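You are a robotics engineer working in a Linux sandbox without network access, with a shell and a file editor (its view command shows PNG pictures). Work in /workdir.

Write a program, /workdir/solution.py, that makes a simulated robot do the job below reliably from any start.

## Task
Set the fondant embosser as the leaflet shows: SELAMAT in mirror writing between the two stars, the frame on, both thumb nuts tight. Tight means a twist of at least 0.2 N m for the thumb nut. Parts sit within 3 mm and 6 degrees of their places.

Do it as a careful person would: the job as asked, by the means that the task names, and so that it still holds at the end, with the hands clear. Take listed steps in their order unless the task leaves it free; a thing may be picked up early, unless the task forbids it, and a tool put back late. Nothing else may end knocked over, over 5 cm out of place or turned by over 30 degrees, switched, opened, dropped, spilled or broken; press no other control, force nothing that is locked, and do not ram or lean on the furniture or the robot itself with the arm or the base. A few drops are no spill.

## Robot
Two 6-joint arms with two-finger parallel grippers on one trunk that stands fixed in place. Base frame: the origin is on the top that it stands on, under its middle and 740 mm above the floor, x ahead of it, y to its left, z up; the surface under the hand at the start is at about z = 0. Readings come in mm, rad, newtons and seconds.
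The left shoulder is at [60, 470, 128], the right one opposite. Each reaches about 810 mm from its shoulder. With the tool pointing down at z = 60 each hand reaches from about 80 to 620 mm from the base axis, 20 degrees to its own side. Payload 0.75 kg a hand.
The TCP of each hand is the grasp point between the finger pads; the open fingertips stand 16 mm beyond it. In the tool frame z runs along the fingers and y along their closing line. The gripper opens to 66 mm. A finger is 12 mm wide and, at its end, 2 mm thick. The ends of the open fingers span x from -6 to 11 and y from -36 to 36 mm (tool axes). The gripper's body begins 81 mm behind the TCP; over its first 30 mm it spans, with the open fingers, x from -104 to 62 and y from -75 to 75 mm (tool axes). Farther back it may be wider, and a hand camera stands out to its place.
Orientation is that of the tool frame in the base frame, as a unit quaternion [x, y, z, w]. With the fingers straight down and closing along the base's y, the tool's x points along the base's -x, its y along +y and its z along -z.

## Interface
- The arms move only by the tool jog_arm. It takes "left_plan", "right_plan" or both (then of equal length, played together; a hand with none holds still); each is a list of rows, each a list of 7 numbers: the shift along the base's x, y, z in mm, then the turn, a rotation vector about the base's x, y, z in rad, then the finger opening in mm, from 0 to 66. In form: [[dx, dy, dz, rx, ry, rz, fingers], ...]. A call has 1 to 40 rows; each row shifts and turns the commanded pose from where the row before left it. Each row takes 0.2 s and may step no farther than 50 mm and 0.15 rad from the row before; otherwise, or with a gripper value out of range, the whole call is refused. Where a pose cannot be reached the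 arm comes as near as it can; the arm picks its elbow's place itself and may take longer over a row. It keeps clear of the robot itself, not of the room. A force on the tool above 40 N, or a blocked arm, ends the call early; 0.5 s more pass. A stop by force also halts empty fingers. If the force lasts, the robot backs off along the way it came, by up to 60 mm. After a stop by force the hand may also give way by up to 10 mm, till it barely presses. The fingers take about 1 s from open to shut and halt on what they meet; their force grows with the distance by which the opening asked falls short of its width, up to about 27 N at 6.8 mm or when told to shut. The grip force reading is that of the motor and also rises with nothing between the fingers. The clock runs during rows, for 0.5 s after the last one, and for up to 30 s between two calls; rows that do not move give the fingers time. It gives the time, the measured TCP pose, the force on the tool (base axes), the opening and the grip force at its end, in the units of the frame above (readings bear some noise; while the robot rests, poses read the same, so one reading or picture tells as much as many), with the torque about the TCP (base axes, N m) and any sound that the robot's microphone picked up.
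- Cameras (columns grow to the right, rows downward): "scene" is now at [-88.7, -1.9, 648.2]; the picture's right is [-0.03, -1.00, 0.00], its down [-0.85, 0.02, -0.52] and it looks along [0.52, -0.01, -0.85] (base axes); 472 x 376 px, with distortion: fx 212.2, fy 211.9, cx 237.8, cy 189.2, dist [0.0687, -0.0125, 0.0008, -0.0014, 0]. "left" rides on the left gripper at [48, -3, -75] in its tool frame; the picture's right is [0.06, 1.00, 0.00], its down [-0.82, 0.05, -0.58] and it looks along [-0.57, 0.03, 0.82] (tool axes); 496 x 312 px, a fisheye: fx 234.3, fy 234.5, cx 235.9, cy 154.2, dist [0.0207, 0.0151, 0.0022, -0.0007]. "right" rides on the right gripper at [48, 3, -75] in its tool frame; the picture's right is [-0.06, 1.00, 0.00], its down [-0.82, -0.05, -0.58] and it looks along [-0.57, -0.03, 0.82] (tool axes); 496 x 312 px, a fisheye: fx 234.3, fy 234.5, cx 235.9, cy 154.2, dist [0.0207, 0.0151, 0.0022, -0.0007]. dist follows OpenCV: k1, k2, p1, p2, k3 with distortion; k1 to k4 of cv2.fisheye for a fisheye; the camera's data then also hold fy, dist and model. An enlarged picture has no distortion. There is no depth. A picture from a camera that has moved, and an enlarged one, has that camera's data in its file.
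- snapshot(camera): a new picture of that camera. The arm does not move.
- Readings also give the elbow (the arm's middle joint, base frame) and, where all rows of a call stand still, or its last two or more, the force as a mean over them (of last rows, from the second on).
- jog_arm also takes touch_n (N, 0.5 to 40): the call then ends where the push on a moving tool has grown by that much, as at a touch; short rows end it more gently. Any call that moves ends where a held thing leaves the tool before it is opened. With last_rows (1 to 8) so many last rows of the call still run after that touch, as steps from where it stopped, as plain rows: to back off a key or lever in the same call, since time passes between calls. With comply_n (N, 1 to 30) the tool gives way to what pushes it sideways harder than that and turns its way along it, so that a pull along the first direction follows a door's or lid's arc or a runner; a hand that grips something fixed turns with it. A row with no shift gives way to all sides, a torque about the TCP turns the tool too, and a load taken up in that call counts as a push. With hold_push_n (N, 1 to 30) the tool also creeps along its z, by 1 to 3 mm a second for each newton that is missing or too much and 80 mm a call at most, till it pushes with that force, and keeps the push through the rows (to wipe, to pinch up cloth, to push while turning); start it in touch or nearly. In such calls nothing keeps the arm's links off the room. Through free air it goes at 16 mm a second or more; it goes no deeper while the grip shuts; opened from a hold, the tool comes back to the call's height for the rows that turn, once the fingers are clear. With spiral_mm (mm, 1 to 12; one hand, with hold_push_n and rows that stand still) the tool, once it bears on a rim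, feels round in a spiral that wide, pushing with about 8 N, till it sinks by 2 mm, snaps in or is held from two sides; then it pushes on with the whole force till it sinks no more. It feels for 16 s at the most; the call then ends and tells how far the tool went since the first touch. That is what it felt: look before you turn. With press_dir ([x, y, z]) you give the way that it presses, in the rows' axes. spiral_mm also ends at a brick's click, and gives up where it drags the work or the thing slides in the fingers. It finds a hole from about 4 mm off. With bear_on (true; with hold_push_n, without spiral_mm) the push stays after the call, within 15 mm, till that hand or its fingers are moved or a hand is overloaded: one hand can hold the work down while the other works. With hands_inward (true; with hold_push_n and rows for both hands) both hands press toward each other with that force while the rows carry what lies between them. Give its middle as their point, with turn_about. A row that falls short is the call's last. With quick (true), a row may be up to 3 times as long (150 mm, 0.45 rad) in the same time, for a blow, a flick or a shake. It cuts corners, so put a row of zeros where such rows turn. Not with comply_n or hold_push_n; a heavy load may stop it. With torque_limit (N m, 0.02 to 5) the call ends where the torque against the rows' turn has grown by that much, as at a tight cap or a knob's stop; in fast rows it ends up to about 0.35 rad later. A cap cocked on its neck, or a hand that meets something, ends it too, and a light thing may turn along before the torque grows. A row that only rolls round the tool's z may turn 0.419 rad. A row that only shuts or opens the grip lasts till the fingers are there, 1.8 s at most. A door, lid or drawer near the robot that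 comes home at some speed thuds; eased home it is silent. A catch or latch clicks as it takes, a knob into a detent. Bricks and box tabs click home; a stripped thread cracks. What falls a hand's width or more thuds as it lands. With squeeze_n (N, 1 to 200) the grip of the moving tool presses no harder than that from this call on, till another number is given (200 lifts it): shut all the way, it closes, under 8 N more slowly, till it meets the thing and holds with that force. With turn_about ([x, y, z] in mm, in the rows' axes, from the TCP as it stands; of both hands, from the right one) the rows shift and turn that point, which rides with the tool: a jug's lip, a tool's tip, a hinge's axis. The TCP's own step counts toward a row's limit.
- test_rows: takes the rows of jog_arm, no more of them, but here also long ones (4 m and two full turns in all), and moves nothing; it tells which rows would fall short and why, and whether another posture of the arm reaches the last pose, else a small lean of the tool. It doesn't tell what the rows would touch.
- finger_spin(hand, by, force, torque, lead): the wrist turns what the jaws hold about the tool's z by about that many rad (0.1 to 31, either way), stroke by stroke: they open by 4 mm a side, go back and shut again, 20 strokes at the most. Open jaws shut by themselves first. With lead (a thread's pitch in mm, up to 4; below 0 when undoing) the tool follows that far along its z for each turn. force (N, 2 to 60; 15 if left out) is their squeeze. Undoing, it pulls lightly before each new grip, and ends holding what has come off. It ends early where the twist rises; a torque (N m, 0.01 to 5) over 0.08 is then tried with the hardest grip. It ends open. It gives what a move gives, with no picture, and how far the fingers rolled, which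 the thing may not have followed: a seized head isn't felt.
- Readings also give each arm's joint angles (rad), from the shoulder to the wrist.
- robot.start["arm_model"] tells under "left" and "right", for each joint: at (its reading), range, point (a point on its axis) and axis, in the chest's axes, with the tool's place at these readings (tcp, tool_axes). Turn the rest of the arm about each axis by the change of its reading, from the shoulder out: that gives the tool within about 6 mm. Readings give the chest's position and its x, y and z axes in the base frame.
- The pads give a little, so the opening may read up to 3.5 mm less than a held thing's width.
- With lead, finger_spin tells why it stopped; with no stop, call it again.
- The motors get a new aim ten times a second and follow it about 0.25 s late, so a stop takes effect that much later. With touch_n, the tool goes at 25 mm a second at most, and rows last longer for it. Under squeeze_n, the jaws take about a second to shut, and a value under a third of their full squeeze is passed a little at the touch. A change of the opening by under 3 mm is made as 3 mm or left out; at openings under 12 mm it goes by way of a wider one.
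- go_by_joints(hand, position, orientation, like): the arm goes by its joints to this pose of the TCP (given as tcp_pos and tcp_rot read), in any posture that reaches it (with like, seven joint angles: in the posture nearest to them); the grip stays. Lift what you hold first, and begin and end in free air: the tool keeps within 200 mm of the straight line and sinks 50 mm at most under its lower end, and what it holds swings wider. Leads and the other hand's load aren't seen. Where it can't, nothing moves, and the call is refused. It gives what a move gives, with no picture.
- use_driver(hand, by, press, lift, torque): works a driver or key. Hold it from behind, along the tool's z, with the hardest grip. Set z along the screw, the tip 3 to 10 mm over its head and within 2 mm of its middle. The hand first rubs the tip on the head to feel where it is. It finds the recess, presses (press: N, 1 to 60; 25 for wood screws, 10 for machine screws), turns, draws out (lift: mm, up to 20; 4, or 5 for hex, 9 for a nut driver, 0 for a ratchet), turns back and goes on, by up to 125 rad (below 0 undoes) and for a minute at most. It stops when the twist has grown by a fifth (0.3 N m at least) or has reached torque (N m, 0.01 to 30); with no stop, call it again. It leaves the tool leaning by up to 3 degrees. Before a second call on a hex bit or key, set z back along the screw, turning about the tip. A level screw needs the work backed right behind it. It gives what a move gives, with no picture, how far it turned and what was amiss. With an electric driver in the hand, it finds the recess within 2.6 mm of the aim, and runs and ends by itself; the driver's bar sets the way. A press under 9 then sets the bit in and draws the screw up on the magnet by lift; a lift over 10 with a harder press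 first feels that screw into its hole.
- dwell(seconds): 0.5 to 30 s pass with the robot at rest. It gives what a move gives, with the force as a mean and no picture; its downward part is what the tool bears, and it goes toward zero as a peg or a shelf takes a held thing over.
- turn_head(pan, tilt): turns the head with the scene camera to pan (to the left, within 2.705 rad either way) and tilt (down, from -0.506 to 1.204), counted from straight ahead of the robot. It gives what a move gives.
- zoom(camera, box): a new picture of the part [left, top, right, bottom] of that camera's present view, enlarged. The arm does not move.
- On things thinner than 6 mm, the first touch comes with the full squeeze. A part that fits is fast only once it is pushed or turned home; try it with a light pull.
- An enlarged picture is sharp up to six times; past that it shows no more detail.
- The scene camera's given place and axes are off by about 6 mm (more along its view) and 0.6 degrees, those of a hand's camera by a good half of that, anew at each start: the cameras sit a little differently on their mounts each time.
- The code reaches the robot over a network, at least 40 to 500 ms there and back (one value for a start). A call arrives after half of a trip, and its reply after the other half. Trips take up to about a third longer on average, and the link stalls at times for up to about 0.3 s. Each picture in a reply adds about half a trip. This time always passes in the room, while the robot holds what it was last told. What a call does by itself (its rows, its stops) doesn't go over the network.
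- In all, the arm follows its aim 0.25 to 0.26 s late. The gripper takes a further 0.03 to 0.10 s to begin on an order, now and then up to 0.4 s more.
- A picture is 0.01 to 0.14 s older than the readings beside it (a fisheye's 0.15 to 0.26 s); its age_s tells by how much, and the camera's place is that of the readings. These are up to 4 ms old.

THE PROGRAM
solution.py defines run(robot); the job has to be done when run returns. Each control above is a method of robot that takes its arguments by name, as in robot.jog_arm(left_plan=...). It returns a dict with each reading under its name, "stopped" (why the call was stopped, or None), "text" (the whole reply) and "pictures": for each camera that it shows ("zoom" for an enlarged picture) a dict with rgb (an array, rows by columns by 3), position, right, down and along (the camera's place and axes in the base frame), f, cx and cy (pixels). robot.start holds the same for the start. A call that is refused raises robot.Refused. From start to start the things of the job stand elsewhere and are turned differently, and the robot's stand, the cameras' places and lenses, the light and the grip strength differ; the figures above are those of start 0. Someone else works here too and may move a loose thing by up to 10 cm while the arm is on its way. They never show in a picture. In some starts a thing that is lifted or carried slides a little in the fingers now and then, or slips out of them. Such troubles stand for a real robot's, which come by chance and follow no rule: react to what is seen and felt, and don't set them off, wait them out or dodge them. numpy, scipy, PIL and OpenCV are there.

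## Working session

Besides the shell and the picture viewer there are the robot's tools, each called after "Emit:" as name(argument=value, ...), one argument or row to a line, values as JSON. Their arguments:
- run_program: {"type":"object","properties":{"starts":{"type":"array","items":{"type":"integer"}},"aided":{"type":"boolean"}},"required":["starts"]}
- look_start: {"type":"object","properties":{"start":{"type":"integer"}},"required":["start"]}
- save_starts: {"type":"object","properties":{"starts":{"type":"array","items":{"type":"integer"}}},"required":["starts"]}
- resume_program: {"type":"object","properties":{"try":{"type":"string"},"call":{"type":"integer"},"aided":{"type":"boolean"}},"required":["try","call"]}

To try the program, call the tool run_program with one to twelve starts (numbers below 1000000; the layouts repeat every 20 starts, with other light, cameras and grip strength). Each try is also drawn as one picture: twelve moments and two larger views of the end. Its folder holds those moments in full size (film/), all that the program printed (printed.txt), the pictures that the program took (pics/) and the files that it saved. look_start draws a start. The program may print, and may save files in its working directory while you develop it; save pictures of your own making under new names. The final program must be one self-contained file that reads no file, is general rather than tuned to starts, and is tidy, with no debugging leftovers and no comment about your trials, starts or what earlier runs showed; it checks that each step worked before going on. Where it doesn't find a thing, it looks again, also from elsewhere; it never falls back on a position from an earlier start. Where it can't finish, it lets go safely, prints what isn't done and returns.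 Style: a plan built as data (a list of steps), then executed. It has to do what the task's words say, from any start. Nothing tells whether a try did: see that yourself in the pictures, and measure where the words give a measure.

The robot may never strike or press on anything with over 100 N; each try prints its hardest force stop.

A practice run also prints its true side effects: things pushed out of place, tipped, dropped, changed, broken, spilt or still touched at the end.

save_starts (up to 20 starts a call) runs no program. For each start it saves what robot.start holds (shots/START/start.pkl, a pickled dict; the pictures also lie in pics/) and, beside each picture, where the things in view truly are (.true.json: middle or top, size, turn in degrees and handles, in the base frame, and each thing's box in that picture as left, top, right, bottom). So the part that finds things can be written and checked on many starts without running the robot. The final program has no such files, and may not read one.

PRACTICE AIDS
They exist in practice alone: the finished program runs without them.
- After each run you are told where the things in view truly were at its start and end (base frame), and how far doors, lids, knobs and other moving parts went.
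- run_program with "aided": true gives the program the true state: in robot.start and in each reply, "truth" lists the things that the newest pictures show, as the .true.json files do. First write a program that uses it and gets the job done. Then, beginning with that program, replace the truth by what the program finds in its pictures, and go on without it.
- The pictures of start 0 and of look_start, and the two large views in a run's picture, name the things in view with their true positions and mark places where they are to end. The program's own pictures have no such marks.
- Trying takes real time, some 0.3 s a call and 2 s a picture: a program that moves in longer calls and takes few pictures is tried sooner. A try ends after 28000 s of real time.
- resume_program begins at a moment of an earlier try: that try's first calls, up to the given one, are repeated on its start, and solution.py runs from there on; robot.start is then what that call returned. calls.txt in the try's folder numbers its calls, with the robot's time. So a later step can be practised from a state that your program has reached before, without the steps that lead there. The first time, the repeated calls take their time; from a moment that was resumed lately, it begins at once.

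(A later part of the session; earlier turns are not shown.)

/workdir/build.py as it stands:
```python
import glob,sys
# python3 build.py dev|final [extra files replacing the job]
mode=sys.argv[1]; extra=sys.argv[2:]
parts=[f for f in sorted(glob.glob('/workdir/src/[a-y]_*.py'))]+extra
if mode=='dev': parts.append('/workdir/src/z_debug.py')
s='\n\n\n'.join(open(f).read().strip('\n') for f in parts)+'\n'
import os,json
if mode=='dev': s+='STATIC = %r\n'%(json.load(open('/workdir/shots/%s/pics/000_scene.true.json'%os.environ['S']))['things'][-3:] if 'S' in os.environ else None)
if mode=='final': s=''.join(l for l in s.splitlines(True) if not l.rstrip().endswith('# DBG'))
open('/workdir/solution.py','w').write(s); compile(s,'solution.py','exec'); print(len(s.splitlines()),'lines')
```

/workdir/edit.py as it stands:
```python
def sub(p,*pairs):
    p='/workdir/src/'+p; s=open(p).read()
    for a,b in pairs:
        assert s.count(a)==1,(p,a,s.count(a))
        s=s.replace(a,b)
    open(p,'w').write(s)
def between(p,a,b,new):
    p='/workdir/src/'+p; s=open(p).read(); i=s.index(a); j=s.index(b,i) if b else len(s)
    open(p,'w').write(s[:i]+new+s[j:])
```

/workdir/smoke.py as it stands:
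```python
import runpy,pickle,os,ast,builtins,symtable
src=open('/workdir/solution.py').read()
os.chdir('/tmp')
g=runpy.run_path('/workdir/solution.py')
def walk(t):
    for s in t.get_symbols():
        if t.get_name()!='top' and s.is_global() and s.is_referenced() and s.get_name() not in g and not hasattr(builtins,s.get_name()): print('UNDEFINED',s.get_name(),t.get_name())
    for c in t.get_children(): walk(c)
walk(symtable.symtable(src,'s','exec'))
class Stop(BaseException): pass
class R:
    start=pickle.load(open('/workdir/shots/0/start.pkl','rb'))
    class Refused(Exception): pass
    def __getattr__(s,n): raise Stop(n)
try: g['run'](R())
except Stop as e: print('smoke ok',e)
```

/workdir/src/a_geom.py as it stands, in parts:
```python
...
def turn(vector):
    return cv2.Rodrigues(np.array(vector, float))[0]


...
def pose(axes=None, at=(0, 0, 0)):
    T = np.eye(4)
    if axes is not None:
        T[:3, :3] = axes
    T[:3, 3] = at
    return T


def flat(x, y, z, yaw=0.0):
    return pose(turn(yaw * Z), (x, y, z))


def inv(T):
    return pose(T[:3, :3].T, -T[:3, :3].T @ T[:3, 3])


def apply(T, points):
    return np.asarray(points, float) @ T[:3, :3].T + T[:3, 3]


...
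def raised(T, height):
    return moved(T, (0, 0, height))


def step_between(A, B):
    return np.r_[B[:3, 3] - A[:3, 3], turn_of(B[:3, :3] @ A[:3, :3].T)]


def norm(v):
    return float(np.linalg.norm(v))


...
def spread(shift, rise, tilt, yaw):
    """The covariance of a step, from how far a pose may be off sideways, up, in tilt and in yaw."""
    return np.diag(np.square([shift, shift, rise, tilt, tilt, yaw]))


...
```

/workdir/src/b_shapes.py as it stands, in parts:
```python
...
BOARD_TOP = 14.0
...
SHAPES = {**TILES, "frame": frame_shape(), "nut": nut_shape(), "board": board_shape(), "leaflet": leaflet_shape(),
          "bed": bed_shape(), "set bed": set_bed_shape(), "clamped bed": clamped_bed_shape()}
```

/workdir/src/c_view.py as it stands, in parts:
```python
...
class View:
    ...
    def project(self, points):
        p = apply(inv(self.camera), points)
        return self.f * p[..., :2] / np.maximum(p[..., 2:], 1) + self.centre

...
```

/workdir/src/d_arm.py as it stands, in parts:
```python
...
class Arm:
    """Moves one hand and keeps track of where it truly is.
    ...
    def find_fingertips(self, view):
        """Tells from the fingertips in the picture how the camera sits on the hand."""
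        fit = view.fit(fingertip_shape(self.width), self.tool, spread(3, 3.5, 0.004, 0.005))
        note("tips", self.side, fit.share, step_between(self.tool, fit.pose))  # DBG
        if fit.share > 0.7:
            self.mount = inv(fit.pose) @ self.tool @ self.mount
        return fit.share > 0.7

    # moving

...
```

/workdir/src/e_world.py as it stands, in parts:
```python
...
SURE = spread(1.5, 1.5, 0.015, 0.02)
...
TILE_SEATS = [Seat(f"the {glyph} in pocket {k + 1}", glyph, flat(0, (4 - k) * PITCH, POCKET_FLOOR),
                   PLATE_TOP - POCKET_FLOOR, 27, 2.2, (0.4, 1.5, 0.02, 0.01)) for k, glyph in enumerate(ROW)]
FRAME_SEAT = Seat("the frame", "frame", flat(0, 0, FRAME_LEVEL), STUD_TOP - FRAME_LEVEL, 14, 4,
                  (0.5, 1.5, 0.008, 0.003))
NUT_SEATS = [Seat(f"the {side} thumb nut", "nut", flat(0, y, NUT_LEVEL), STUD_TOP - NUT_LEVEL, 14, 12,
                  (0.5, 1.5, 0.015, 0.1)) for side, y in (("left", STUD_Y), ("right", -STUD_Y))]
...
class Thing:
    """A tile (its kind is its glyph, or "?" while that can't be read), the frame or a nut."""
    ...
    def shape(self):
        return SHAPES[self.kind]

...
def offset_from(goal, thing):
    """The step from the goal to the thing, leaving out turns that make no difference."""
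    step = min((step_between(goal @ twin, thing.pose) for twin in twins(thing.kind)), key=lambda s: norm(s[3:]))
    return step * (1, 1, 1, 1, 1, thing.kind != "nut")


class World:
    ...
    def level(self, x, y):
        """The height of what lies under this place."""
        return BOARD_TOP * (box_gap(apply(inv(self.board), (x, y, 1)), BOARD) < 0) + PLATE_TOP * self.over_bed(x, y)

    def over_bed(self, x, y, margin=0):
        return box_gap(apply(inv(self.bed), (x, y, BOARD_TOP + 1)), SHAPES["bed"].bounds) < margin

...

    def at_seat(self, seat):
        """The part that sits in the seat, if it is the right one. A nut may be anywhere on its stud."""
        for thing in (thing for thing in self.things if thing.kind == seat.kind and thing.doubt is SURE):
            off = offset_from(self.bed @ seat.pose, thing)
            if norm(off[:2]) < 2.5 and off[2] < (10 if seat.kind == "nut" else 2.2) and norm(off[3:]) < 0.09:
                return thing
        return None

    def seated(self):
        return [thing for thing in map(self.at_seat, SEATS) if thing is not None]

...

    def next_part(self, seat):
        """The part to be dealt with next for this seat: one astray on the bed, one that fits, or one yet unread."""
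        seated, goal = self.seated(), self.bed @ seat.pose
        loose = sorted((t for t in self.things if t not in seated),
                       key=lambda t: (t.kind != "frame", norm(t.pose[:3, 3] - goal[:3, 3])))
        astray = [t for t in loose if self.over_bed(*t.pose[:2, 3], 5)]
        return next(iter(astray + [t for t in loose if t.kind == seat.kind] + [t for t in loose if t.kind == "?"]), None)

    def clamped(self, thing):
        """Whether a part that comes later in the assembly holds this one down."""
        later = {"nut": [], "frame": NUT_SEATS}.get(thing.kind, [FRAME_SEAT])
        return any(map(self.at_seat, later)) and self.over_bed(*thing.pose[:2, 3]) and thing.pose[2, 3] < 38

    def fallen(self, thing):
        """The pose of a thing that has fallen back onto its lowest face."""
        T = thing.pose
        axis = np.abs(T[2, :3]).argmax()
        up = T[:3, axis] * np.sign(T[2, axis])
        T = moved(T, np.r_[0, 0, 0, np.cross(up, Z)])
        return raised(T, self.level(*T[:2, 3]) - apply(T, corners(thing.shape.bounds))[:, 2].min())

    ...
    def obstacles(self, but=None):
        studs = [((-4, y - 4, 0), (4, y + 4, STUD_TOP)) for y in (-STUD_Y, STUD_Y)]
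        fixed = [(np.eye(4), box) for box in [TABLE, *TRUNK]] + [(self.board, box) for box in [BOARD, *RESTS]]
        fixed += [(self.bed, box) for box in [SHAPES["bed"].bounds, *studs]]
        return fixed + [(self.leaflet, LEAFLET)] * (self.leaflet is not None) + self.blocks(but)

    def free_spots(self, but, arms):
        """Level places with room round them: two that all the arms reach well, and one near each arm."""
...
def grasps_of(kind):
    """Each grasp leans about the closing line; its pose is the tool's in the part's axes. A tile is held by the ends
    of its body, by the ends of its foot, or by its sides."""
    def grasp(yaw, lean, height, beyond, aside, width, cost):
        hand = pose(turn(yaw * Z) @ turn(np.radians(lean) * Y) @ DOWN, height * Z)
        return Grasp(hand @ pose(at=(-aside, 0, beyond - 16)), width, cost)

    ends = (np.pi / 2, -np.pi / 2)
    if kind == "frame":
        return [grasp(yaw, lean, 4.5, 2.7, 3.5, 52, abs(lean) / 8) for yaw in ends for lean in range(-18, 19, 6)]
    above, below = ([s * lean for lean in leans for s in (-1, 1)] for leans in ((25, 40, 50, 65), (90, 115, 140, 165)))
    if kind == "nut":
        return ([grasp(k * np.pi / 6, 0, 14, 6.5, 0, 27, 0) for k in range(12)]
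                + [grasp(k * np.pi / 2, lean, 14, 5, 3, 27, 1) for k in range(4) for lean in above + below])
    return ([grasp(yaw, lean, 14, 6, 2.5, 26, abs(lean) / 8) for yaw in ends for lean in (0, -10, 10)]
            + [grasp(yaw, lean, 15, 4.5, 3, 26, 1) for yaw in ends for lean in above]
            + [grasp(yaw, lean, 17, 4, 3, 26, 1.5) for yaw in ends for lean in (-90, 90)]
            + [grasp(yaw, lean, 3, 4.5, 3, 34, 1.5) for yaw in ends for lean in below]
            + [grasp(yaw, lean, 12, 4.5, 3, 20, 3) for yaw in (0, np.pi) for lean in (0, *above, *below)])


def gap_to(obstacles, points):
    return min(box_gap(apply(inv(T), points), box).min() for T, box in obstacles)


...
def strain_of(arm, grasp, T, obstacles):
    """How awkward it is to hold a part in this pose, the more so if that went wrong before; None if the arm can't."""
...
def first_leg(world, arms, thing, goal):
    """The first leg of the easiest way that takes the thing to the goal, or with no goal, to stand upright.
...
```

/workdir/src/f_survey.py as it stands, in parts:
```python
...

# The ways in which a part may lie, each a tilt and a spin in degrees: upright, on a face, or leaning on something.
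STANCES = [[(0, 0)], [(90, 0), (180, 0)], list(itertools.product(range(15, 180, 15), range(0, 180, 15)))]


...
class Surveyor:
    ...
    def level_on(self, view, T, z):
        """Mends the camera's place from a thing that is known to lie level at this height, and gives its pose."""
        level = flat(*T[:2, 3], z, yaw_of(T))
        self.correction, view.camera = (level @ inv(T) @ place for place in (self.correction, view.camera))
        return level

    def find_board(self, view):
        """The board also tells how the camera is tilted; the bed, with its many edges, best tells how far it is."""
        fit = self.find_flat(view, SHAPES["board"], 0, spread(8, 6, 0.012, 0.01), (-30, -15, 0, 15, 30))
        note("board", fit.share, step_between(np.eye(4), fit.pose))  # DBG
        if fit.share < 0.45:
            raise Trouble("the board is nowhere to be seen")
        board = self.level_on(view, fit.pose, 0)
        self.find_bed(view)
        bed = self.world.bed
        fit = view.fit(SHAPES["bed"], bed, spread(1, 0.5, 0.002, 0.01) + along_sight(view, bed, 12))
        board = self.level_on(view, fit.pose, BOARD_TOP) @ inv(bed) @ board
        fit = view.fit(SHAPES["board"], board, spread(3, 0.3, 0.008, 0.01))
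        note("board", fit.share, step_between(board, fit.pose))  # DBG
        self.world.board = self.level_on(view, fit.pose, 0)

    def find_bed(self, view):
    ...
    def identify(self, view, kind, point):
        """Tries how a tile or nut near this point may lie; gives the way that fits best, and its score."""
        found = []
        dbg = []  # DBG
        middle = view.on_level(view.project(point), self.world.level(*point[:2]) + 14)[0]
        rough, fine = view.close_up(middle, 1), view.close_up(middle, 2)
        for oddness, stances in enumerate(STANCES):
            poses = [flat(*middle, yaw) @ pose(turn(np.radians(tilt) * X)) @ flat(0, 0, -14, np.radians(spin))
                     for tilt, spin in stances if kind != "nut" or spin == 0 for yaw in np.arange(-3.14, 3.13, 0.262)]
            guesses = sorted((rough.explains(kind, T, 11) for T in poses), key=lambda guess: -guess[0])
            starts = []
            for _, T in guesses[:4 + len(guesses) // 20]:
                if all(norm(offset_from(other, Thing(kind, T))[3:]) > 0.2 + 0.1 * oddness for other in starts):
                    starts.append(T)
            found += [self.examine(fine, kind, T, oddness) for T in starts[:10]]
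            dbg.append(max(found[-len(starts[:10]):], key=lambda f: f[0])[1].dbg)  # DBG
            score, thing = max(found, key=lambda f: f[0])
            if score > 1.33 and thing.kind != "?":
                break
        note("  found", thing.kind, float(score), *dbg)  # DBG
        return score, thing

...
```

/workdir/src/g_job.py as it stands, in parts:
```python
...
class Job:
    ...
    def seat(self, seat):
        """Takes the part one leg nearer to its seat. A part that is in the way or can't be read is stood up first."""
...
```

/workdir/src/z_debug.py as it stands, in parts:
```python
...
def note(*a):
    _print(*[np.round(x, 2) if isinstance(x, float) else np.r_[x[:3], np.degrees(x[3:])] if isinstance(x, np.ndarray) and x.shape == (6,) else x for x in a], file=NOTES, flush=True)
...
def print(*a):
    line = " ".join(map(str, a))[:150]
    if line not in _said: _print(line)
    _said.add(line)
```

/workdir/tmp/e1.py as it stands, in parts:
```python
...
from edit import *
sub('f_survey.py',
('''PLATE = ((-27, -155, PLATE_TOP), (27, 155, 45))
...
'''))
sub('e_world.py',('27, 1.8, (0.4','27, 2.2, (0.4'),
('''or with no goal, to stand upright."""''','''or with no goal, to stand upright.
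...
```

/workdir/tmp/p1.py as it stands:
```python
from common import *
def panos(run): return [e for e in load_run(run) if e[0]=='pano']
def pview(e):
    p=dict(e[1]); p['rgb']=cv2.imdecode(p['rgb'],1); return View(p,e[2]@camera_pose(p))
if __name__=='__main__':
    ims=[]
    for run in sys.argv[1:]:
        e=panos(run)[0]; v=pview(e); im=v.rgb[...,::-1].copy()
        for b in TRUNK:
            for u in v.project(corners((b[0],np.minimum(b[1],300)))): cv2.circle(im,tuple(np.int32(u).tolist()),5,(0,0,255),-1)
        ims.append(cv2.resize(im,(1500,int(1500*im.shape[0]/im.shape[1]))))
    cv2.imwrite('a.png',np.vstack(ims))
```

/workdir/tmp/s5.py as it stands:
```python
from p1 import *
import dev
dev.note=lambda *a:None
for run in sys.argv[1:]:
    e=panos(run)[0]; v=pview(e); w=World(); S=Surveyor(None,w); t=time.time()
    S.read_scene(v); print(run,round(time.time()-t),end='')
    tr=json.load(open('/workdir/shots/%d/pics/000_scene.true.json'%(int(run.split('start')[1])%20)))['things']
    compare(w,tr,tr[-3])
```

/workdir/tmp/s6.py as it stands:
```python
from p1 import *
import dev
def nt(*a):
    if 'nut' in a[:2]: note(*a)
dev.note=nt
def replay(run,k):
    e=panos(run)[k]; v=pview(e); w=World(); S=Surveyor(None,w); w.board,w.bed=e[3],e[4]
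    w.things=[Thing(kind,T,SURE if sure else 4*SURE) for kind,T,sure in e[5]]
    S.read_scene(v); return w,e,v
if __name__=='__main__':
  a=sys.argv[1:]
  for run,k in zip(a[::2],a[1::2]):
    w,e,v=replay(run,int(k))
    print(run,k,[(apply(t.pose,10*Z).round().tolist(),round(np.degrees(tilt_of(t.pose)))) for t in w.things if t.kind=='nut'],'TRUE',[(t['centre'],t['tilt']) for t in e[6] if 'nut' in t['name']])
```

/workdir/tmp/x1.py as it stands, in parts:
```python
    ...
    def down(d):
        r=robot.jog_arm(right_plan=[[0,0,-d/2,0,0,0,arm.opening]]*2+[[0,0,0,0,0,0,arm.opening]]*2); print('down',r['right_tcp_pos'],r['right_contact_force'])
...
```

View /workdir/runs/041_start36/film.png

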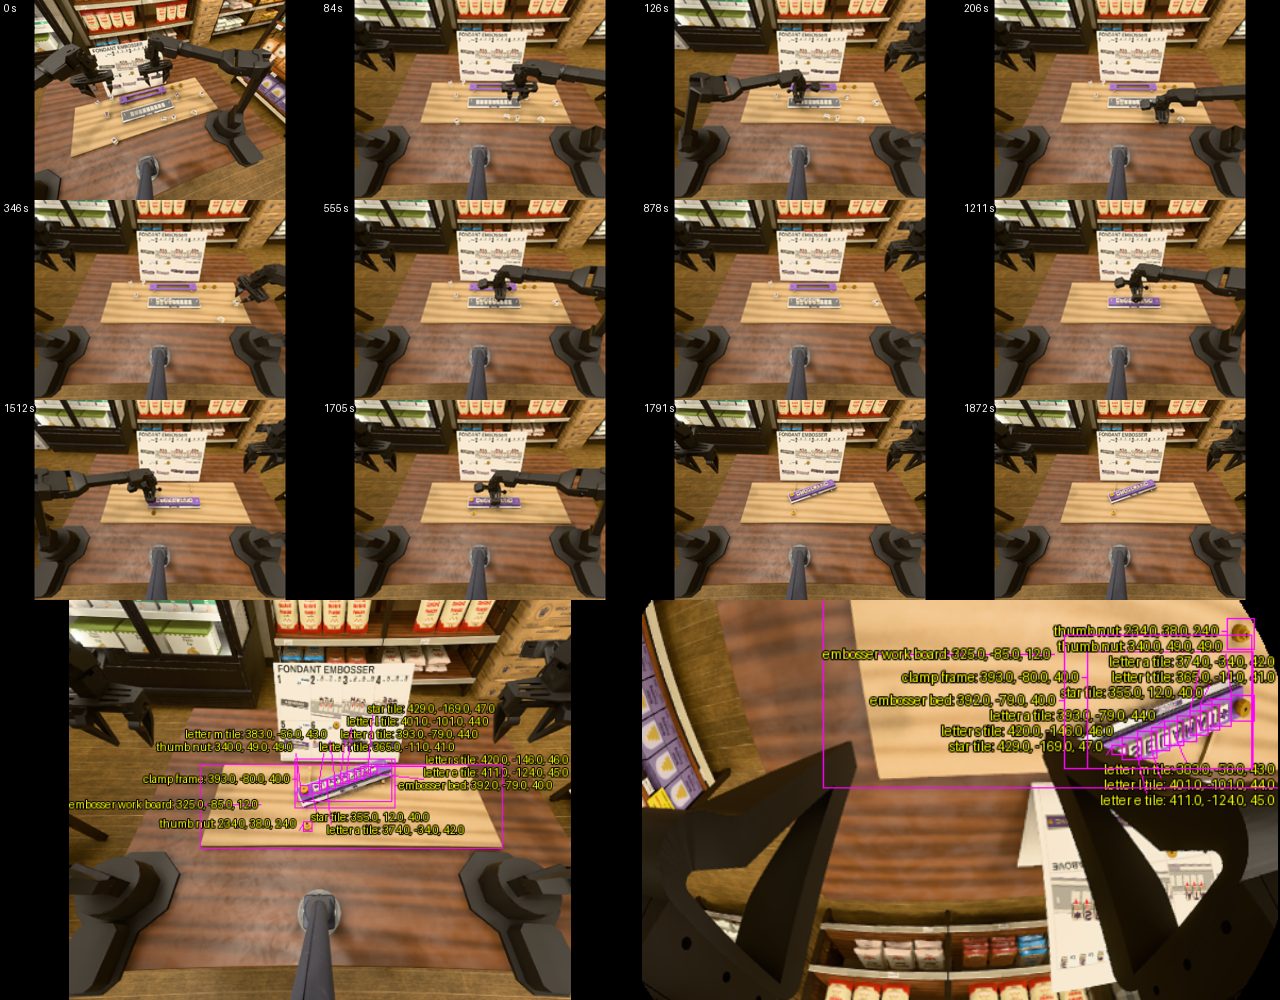

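```bash
cd /workdir/tmp && cat p2.py && python3 - <<'E'
from p1 import *
e=panos('041_start36')[1]; v=pview(e); im=v.rgb[...,::-1].copy()
for p in [(556,-262,26),(504,-252,26),(594,-278,26),(54,18,26),(114,382,26)]:
    cv2.circle(im,tuple(np.int32(v.project(np.array(p,float))).tolist()),14,(0,255,0),1)
print(im.shape); cv2.imwrite('a.png',cv2.resize(im,None,fx=0.6,fy=0.6))
E
```

```text
from p1 import *
# run index x y ...
a=sys.argv[1:]; ims=[]
for k in range(0,len(a),4):
    e=panos(a[k])[int(a[k+1])]; v=pview(e); p=np.array([float(a[k+2]),float(a[k+3]),24]); u=np.int32(v.project(p))
    im=v.rgb[...,::-1][max(0,u[1]-70):u[1]+70,u[0]-90:u[0]+90]; ims.append(cv2.resize(im,(540,420),interpolation=cv2.INTER_CUBIC))
    print([(t['centre'],t['yaw'],t['tilt']) for t in e[6] if 'nut' in t['name']])
while len(ims)%3: ims.append(0*ims[0])
cv2.imwrite('a.png',np.vstack([np.hstack(ims[k:k+3]) for k in range(0,len(ims),3)]))
(906, 2433, 3)
```

View /workdir/tmp/a.png

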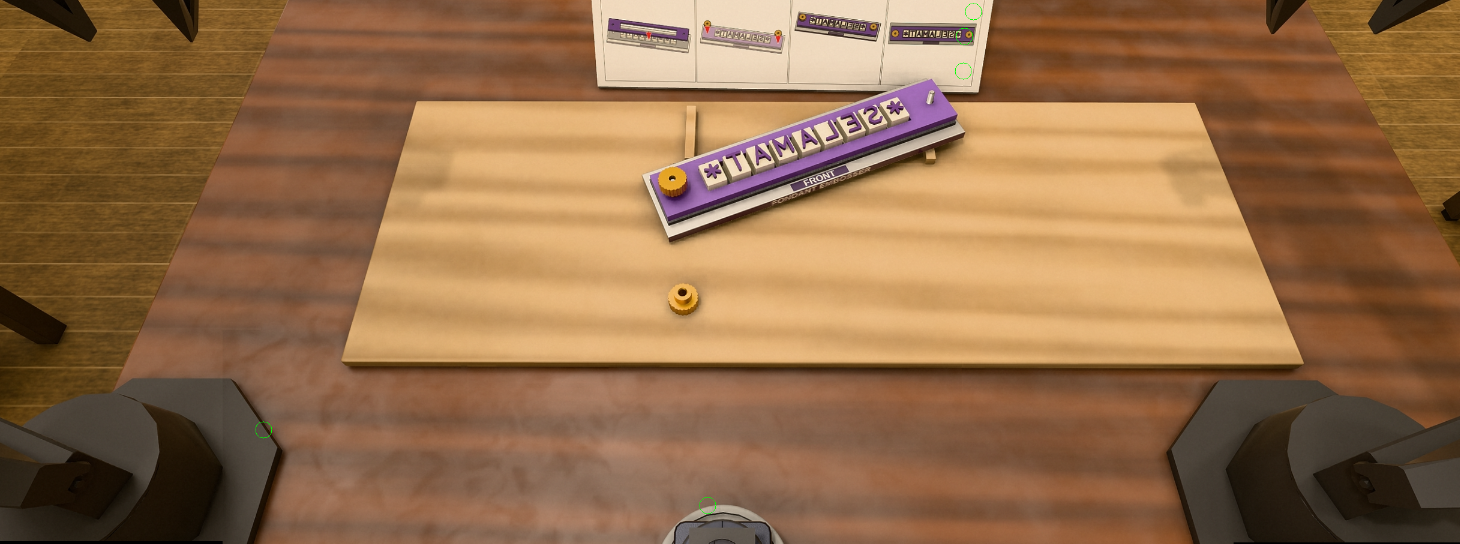

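```bash
cd /workdir && grep -n "STANCES" src/*.py && python3 - <<'E'
from edit import *
between('e_world.py','    def at_seat(self, seat):','    def seated(self):','''    def at_seat(self, seat):
        """The part that a hand has seen in the seat, if it is the right one. A nut may be anywhere on its stud."""
        aside, above = {"nut": (6, 10), "frame": (6, 2.2)}.get(seat.kind, (2.5, 2.2))
        for thing in (thing for thing in self.things if thing.kind == seat.kind and thing.doubt is SURE):
            off = offset_from(self.bed @ seat.pose, thing)
            if norm(off[:2]) < aside and off[2] < above and norm(off[3:]) < 0.09:
                return thing
        return None

''')
between('e_world.py','    def next_part(self, seat):','    def fallen(self, thing):','''    def next_part(self, seat):
        """The part to be dealt with next for this seat: one astray on the bed, the uppermost first, one that fits,
        or one yet unread."""
        seated, goal = self.seated(), self.bed @ seat.pose
        loose = sorted((t for t in self.things if t not in seated), key=lambda t: norm(t.pose[:3, 3] - goal[:3, 3]))
        astray = sorted((t for t in loose if self.over_bed(*t.pose[:2, 3], 5)), key=lambda t: -t.pose[2, 3])
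        fitting = [t for kind in (seat.kind, "?") for t in loose if t.kind == kind]
        return next(iter(astray + fitting), None)

    def clamped(self, thing):
        """Whether a part that comes later in the assembly holds this one down."""
        later = {"nut": [], "frame": NUT_SEATS}.get(thing.kind, [FRAME_SEAT, *NUT_SEATS])
        return any(map(self.at_seat, later)) and self.over_bed(*thing.pose[:2, 3]) and thing.pose[2, 3] < 38

''')
sub('f_survey.py',('''# The ways in which a part may lie, each a tilt and a spin in degrees: upright, on a face, or leaning on something.
STANCES = [[(0, 0)], [(90, 0), (180, 0)], list(itertools.product(range(15, 180, 15), range(0, 180, 15)))]
''','''# The ways in which a part may lie: upright, on its side, upside down, or leaning on something.
# Each has an oddness, and its tilts and spins in degrees.
STANCES = [(0, [(0, 0)]), (1, [(90, 0)]), (1, [(180, 0)]),
           (2, list(itertools.product(range(15, 180, 15), range(0, 180, 15))))]
'''),("for oddness, stances in enumerate(STANCES):","for oddness, stances in STANCES:"),
('''        board = self.level_on(view, fit.pose, BOARD_TOP) @ inv(bed) @ board
        fit = view.fit(SHAPES["board"], board, spread(3, 0.3, 0.008, 0.01))
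        note("board", fit.share, step_between(board, fit.pose))  # DBG
        self.world.board = self.level_on(view, fit.pose, 0)
''','''        if fit.share > 0.7:
            board = self.level_on(view, fit.pose, BOARD_TOP) @ inv(bed) @ board
            board = self.level_on(view, view.fit(SHAPES["board"], board, spread(3, 0.3, 0.008, 0.01)).pose, 0)
        self.world.board = board
'''))
E
cd tmp && python3 s6.py 041_start36 0 040_start36 3 040_start39 2 040_start39 3; python3 s5.py 040_start22 040_start24 040_start39 039_start15
```

```text
src/f_survey.py:9:STANCES = [[(0, 0)], [(90, 0), (180, 0)], list(itertools.product(range(15, 180, 15), range(0, 180, 15)))]
src/f_survey.py:207:        for oddness, stances in enumerate(STANCES):
  seat nut True 0.8 [-0.02  0.21  0.04 -0.   -0.15 -0.01]
  peak nut 0.48 [[230.  40.  26.]]
  found nut 1.22 ('nut', 0, 1.21, 0) ('nut', 90, 1.0, 0) ('nut', 180, 1.28, 0) ('nut', 10, 1.15, 0)
  peak nut 0.32 [[156. 526.  26.]]
  found nut 0.44 ('nut', 1, 0.3, 0) ('nut', 90, 0.35, 0) ('nut', 180, 0.26, 0) ('nut', 63, 0.56, 0)
041_start36 0 [([306.0, 58.0, 49.0], 0), ([234.0, 43.0, 24.0], 180)] TRUE [([233.0, 37.0, 24.0], 180), ([305.0, 52.0, 49.0], 0)]
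  peak nut 0.58 [[ 426. -358.   26.]]
  found nut 1.43 ('nut', 0, 1.43, 0)
  peak nut 0.6 [[ 426. -292.   26.]]
  found nut 1.44 ('nut', 0, 1.44, 0)
  peak nut 0.32 [[156. 526.  26.]]
  found nut 0.44 ('nut', 1, 0.32, 0) ('nut', 90, 0.29, 0) ('nut', 180, 0.28, 0) ('nut', 119, 0.56, 0)
040_start36 3 [([425.0, -357.0, 24.0], 0), ([425.0, -292.0, 24.0], 0)] TRUE [([425.0, -295.0, 24.0], 0), ([425.0, -360.0, 24.0], 0)]
  peak nut 0.57 [[ 436. -234.   26.]]
  found nut 1.41 ('nut', 0, 1.41, 0)
  peak nut 0.6 [[ 454. -296.   26.]]
  found nut 1.4 ('nut', 0, 1.4, 0)
  peak nut 0.42 [[114. 458.  26.]]
  found nut 0.71 ('nut', 0, 0.71, 0) ('nut', 89, 0.75, 0) ('nut', 180, 0.7, 0) ('nut', 62, 0.8, 0)
  peak nut 0.39 [[140. 588.  26.]]
  found nut 0.6 ('nut', 0, 0.5, 0) ('nut', 90, 0.66, 0) ('nut', 180, 0.5, 0) ('nut', 134, 0.67, 0)
040_start39 2 [([435.0, -233.0, 24.0], 0), ([454.0, -295.0, 24.0], 0)] TRUE [([425.0, -245.0, 24.0], 0), ([444.0, -307.0, 24.0], 0)]
  peak nut 0.57 [[ 436. -234.   26.]]
  found nut 1.41 ('nut', 0, 1.41, 0)
  peak nut 0.6 [[ 454. -296.   26.]]
  found nut 1.39 ('nut', 0, 1.39, 0)
  peak nut 0.41 [[112. 456.  26.]]
  found nut 0.79 ('nut', 0, 0.79, 0) ('nut', 90, 0.74, 0) ('nut', 180, 0.75, 0) ('nut', 28, 0.82, 0)
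  peak nut 0.39 [[140. 588.  26.]]
  found nut 0.58 ('nut', 0, 0.51, 0) ('nut', 90, 0.64, 0) ('nut', 180, 0.5, 0) ('nut', 45, 0.69, 0)
040_start39 3 [([435.0, -233.0, 24.0], 0), ([454.0, -295.0, 24.0], 0)] TRUE [([425.0, -245.0, 24.0], 0), ([444.0, -307.0, 24.0], 0)]
040_start22 17  COMPARE 12 things; []
040_start24 23  COMPARE 12 things; []
040_start39 19  COMPARE 12 things; []
039_start15 31  COMPARE 12 things; ['E->? e=[2.16 0.98 0.44] dyaw=-1 tilt=0+1']
```

```bash
cd /workdir && python3 build.py dev && python3 smoke.py
```

```text
1891 lines
calls 0 pictures 0 cpu 0
smoke ok jog_arm
```

Emit:
resume_program(
  try="040_start36",
  call=671,
  aided=true,
)

```text
start 36: the program ran to its end; ended at 2279 s after 359 calls; force stops 0; side effects: none; picture: runs/042_start36/film.png
truly, at the start (base frame, mm): star tile middle [179.0, 129.0, 26.0], turned -62.0 degrees; letter t tile middle [210.0, -155.0, 26.0], turned -21.0 degrees; letter a tile middle [462.0, 115.0, 26.0], turned -96.0 degrees; letter m tile middle [345.0, -295.0, 26.0], turned -93.0 degrees; letter a tile middle [202.0, -211.0, 26.0], turned 86.0 degrees; letter l tile middle [193.0, -343.0, 26.0], turned 139.0 degrees; letter e tile middle [457.0, 202.0, 26.0], turned 123.0 degrees; letter s tile middle [349.0, 152.0, 26.0], turned -87.0 degrees; star tile middle [304.0, -458.0, 26.0], turned -72.0 degrees; clamp frame middle [425.0, -85.0, 28.0], turned -90.0 degrees; thumb nut middle [425.0, -295.0, 24.0], turned 180.0 degrees; thumb nut middle [425.0, -360.0, 24.0], turned 180.0 degrees; embosser bed middle [305.0, -85.0, 34.0], turned -90.0 degrees; embosser work board middle [325.0, -85.0, 12.0], turned -90.0 degrees; fondant embosser leaflet middle [596.0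, -69.0, 133.0], turned -91.0 degrees
truly, at the end (base frame, mm): star tile middle [305.0, 13.0, 38.0], turned -90.0 degrees; letter t tile middle [305.0, -13.0, 38.0], turned -90.0 degrees; letter a tile middle [305.0, -86.0, 38.0], turned -90.0 degrees; letter m tile middle [305.0, -62.0, 38.0], turned -90.0 degrees; letter a tile middle [305.0, -37.0, 38.0], turned -91.0 degrees; letter l tile middle [304.0, -110.0, 38.0], turned -90.0 degrees; letter e tile middle [304.0, -135.0, 38.0], turned -90.0 degrees; letter s tile middle [305.0, -159.0, 38.0], turned -90.0 degrees; star tile middle [304.0, -184.0, 38.0], turned -90.0 degrees; clamp frame middle [305.0, -86.0, 35.0], turned -90.0 degrees; thumb nut middle [305.0, -224.0, 49.0], turned -124.0 degrees; thumb nut middle [305.0, 52.0, 49.0], turned -171.0 degrees; embosser bed middle [305.0, -86.0, 34.0], turned -90.0 degrees; embosser work board middle [325.0, -85.0, 12.0], turned -90.0 degrees
seat the right thumb nut: no hand can bring the part
The embosser is set.
calls 359 pictures 145 cpu 62
```

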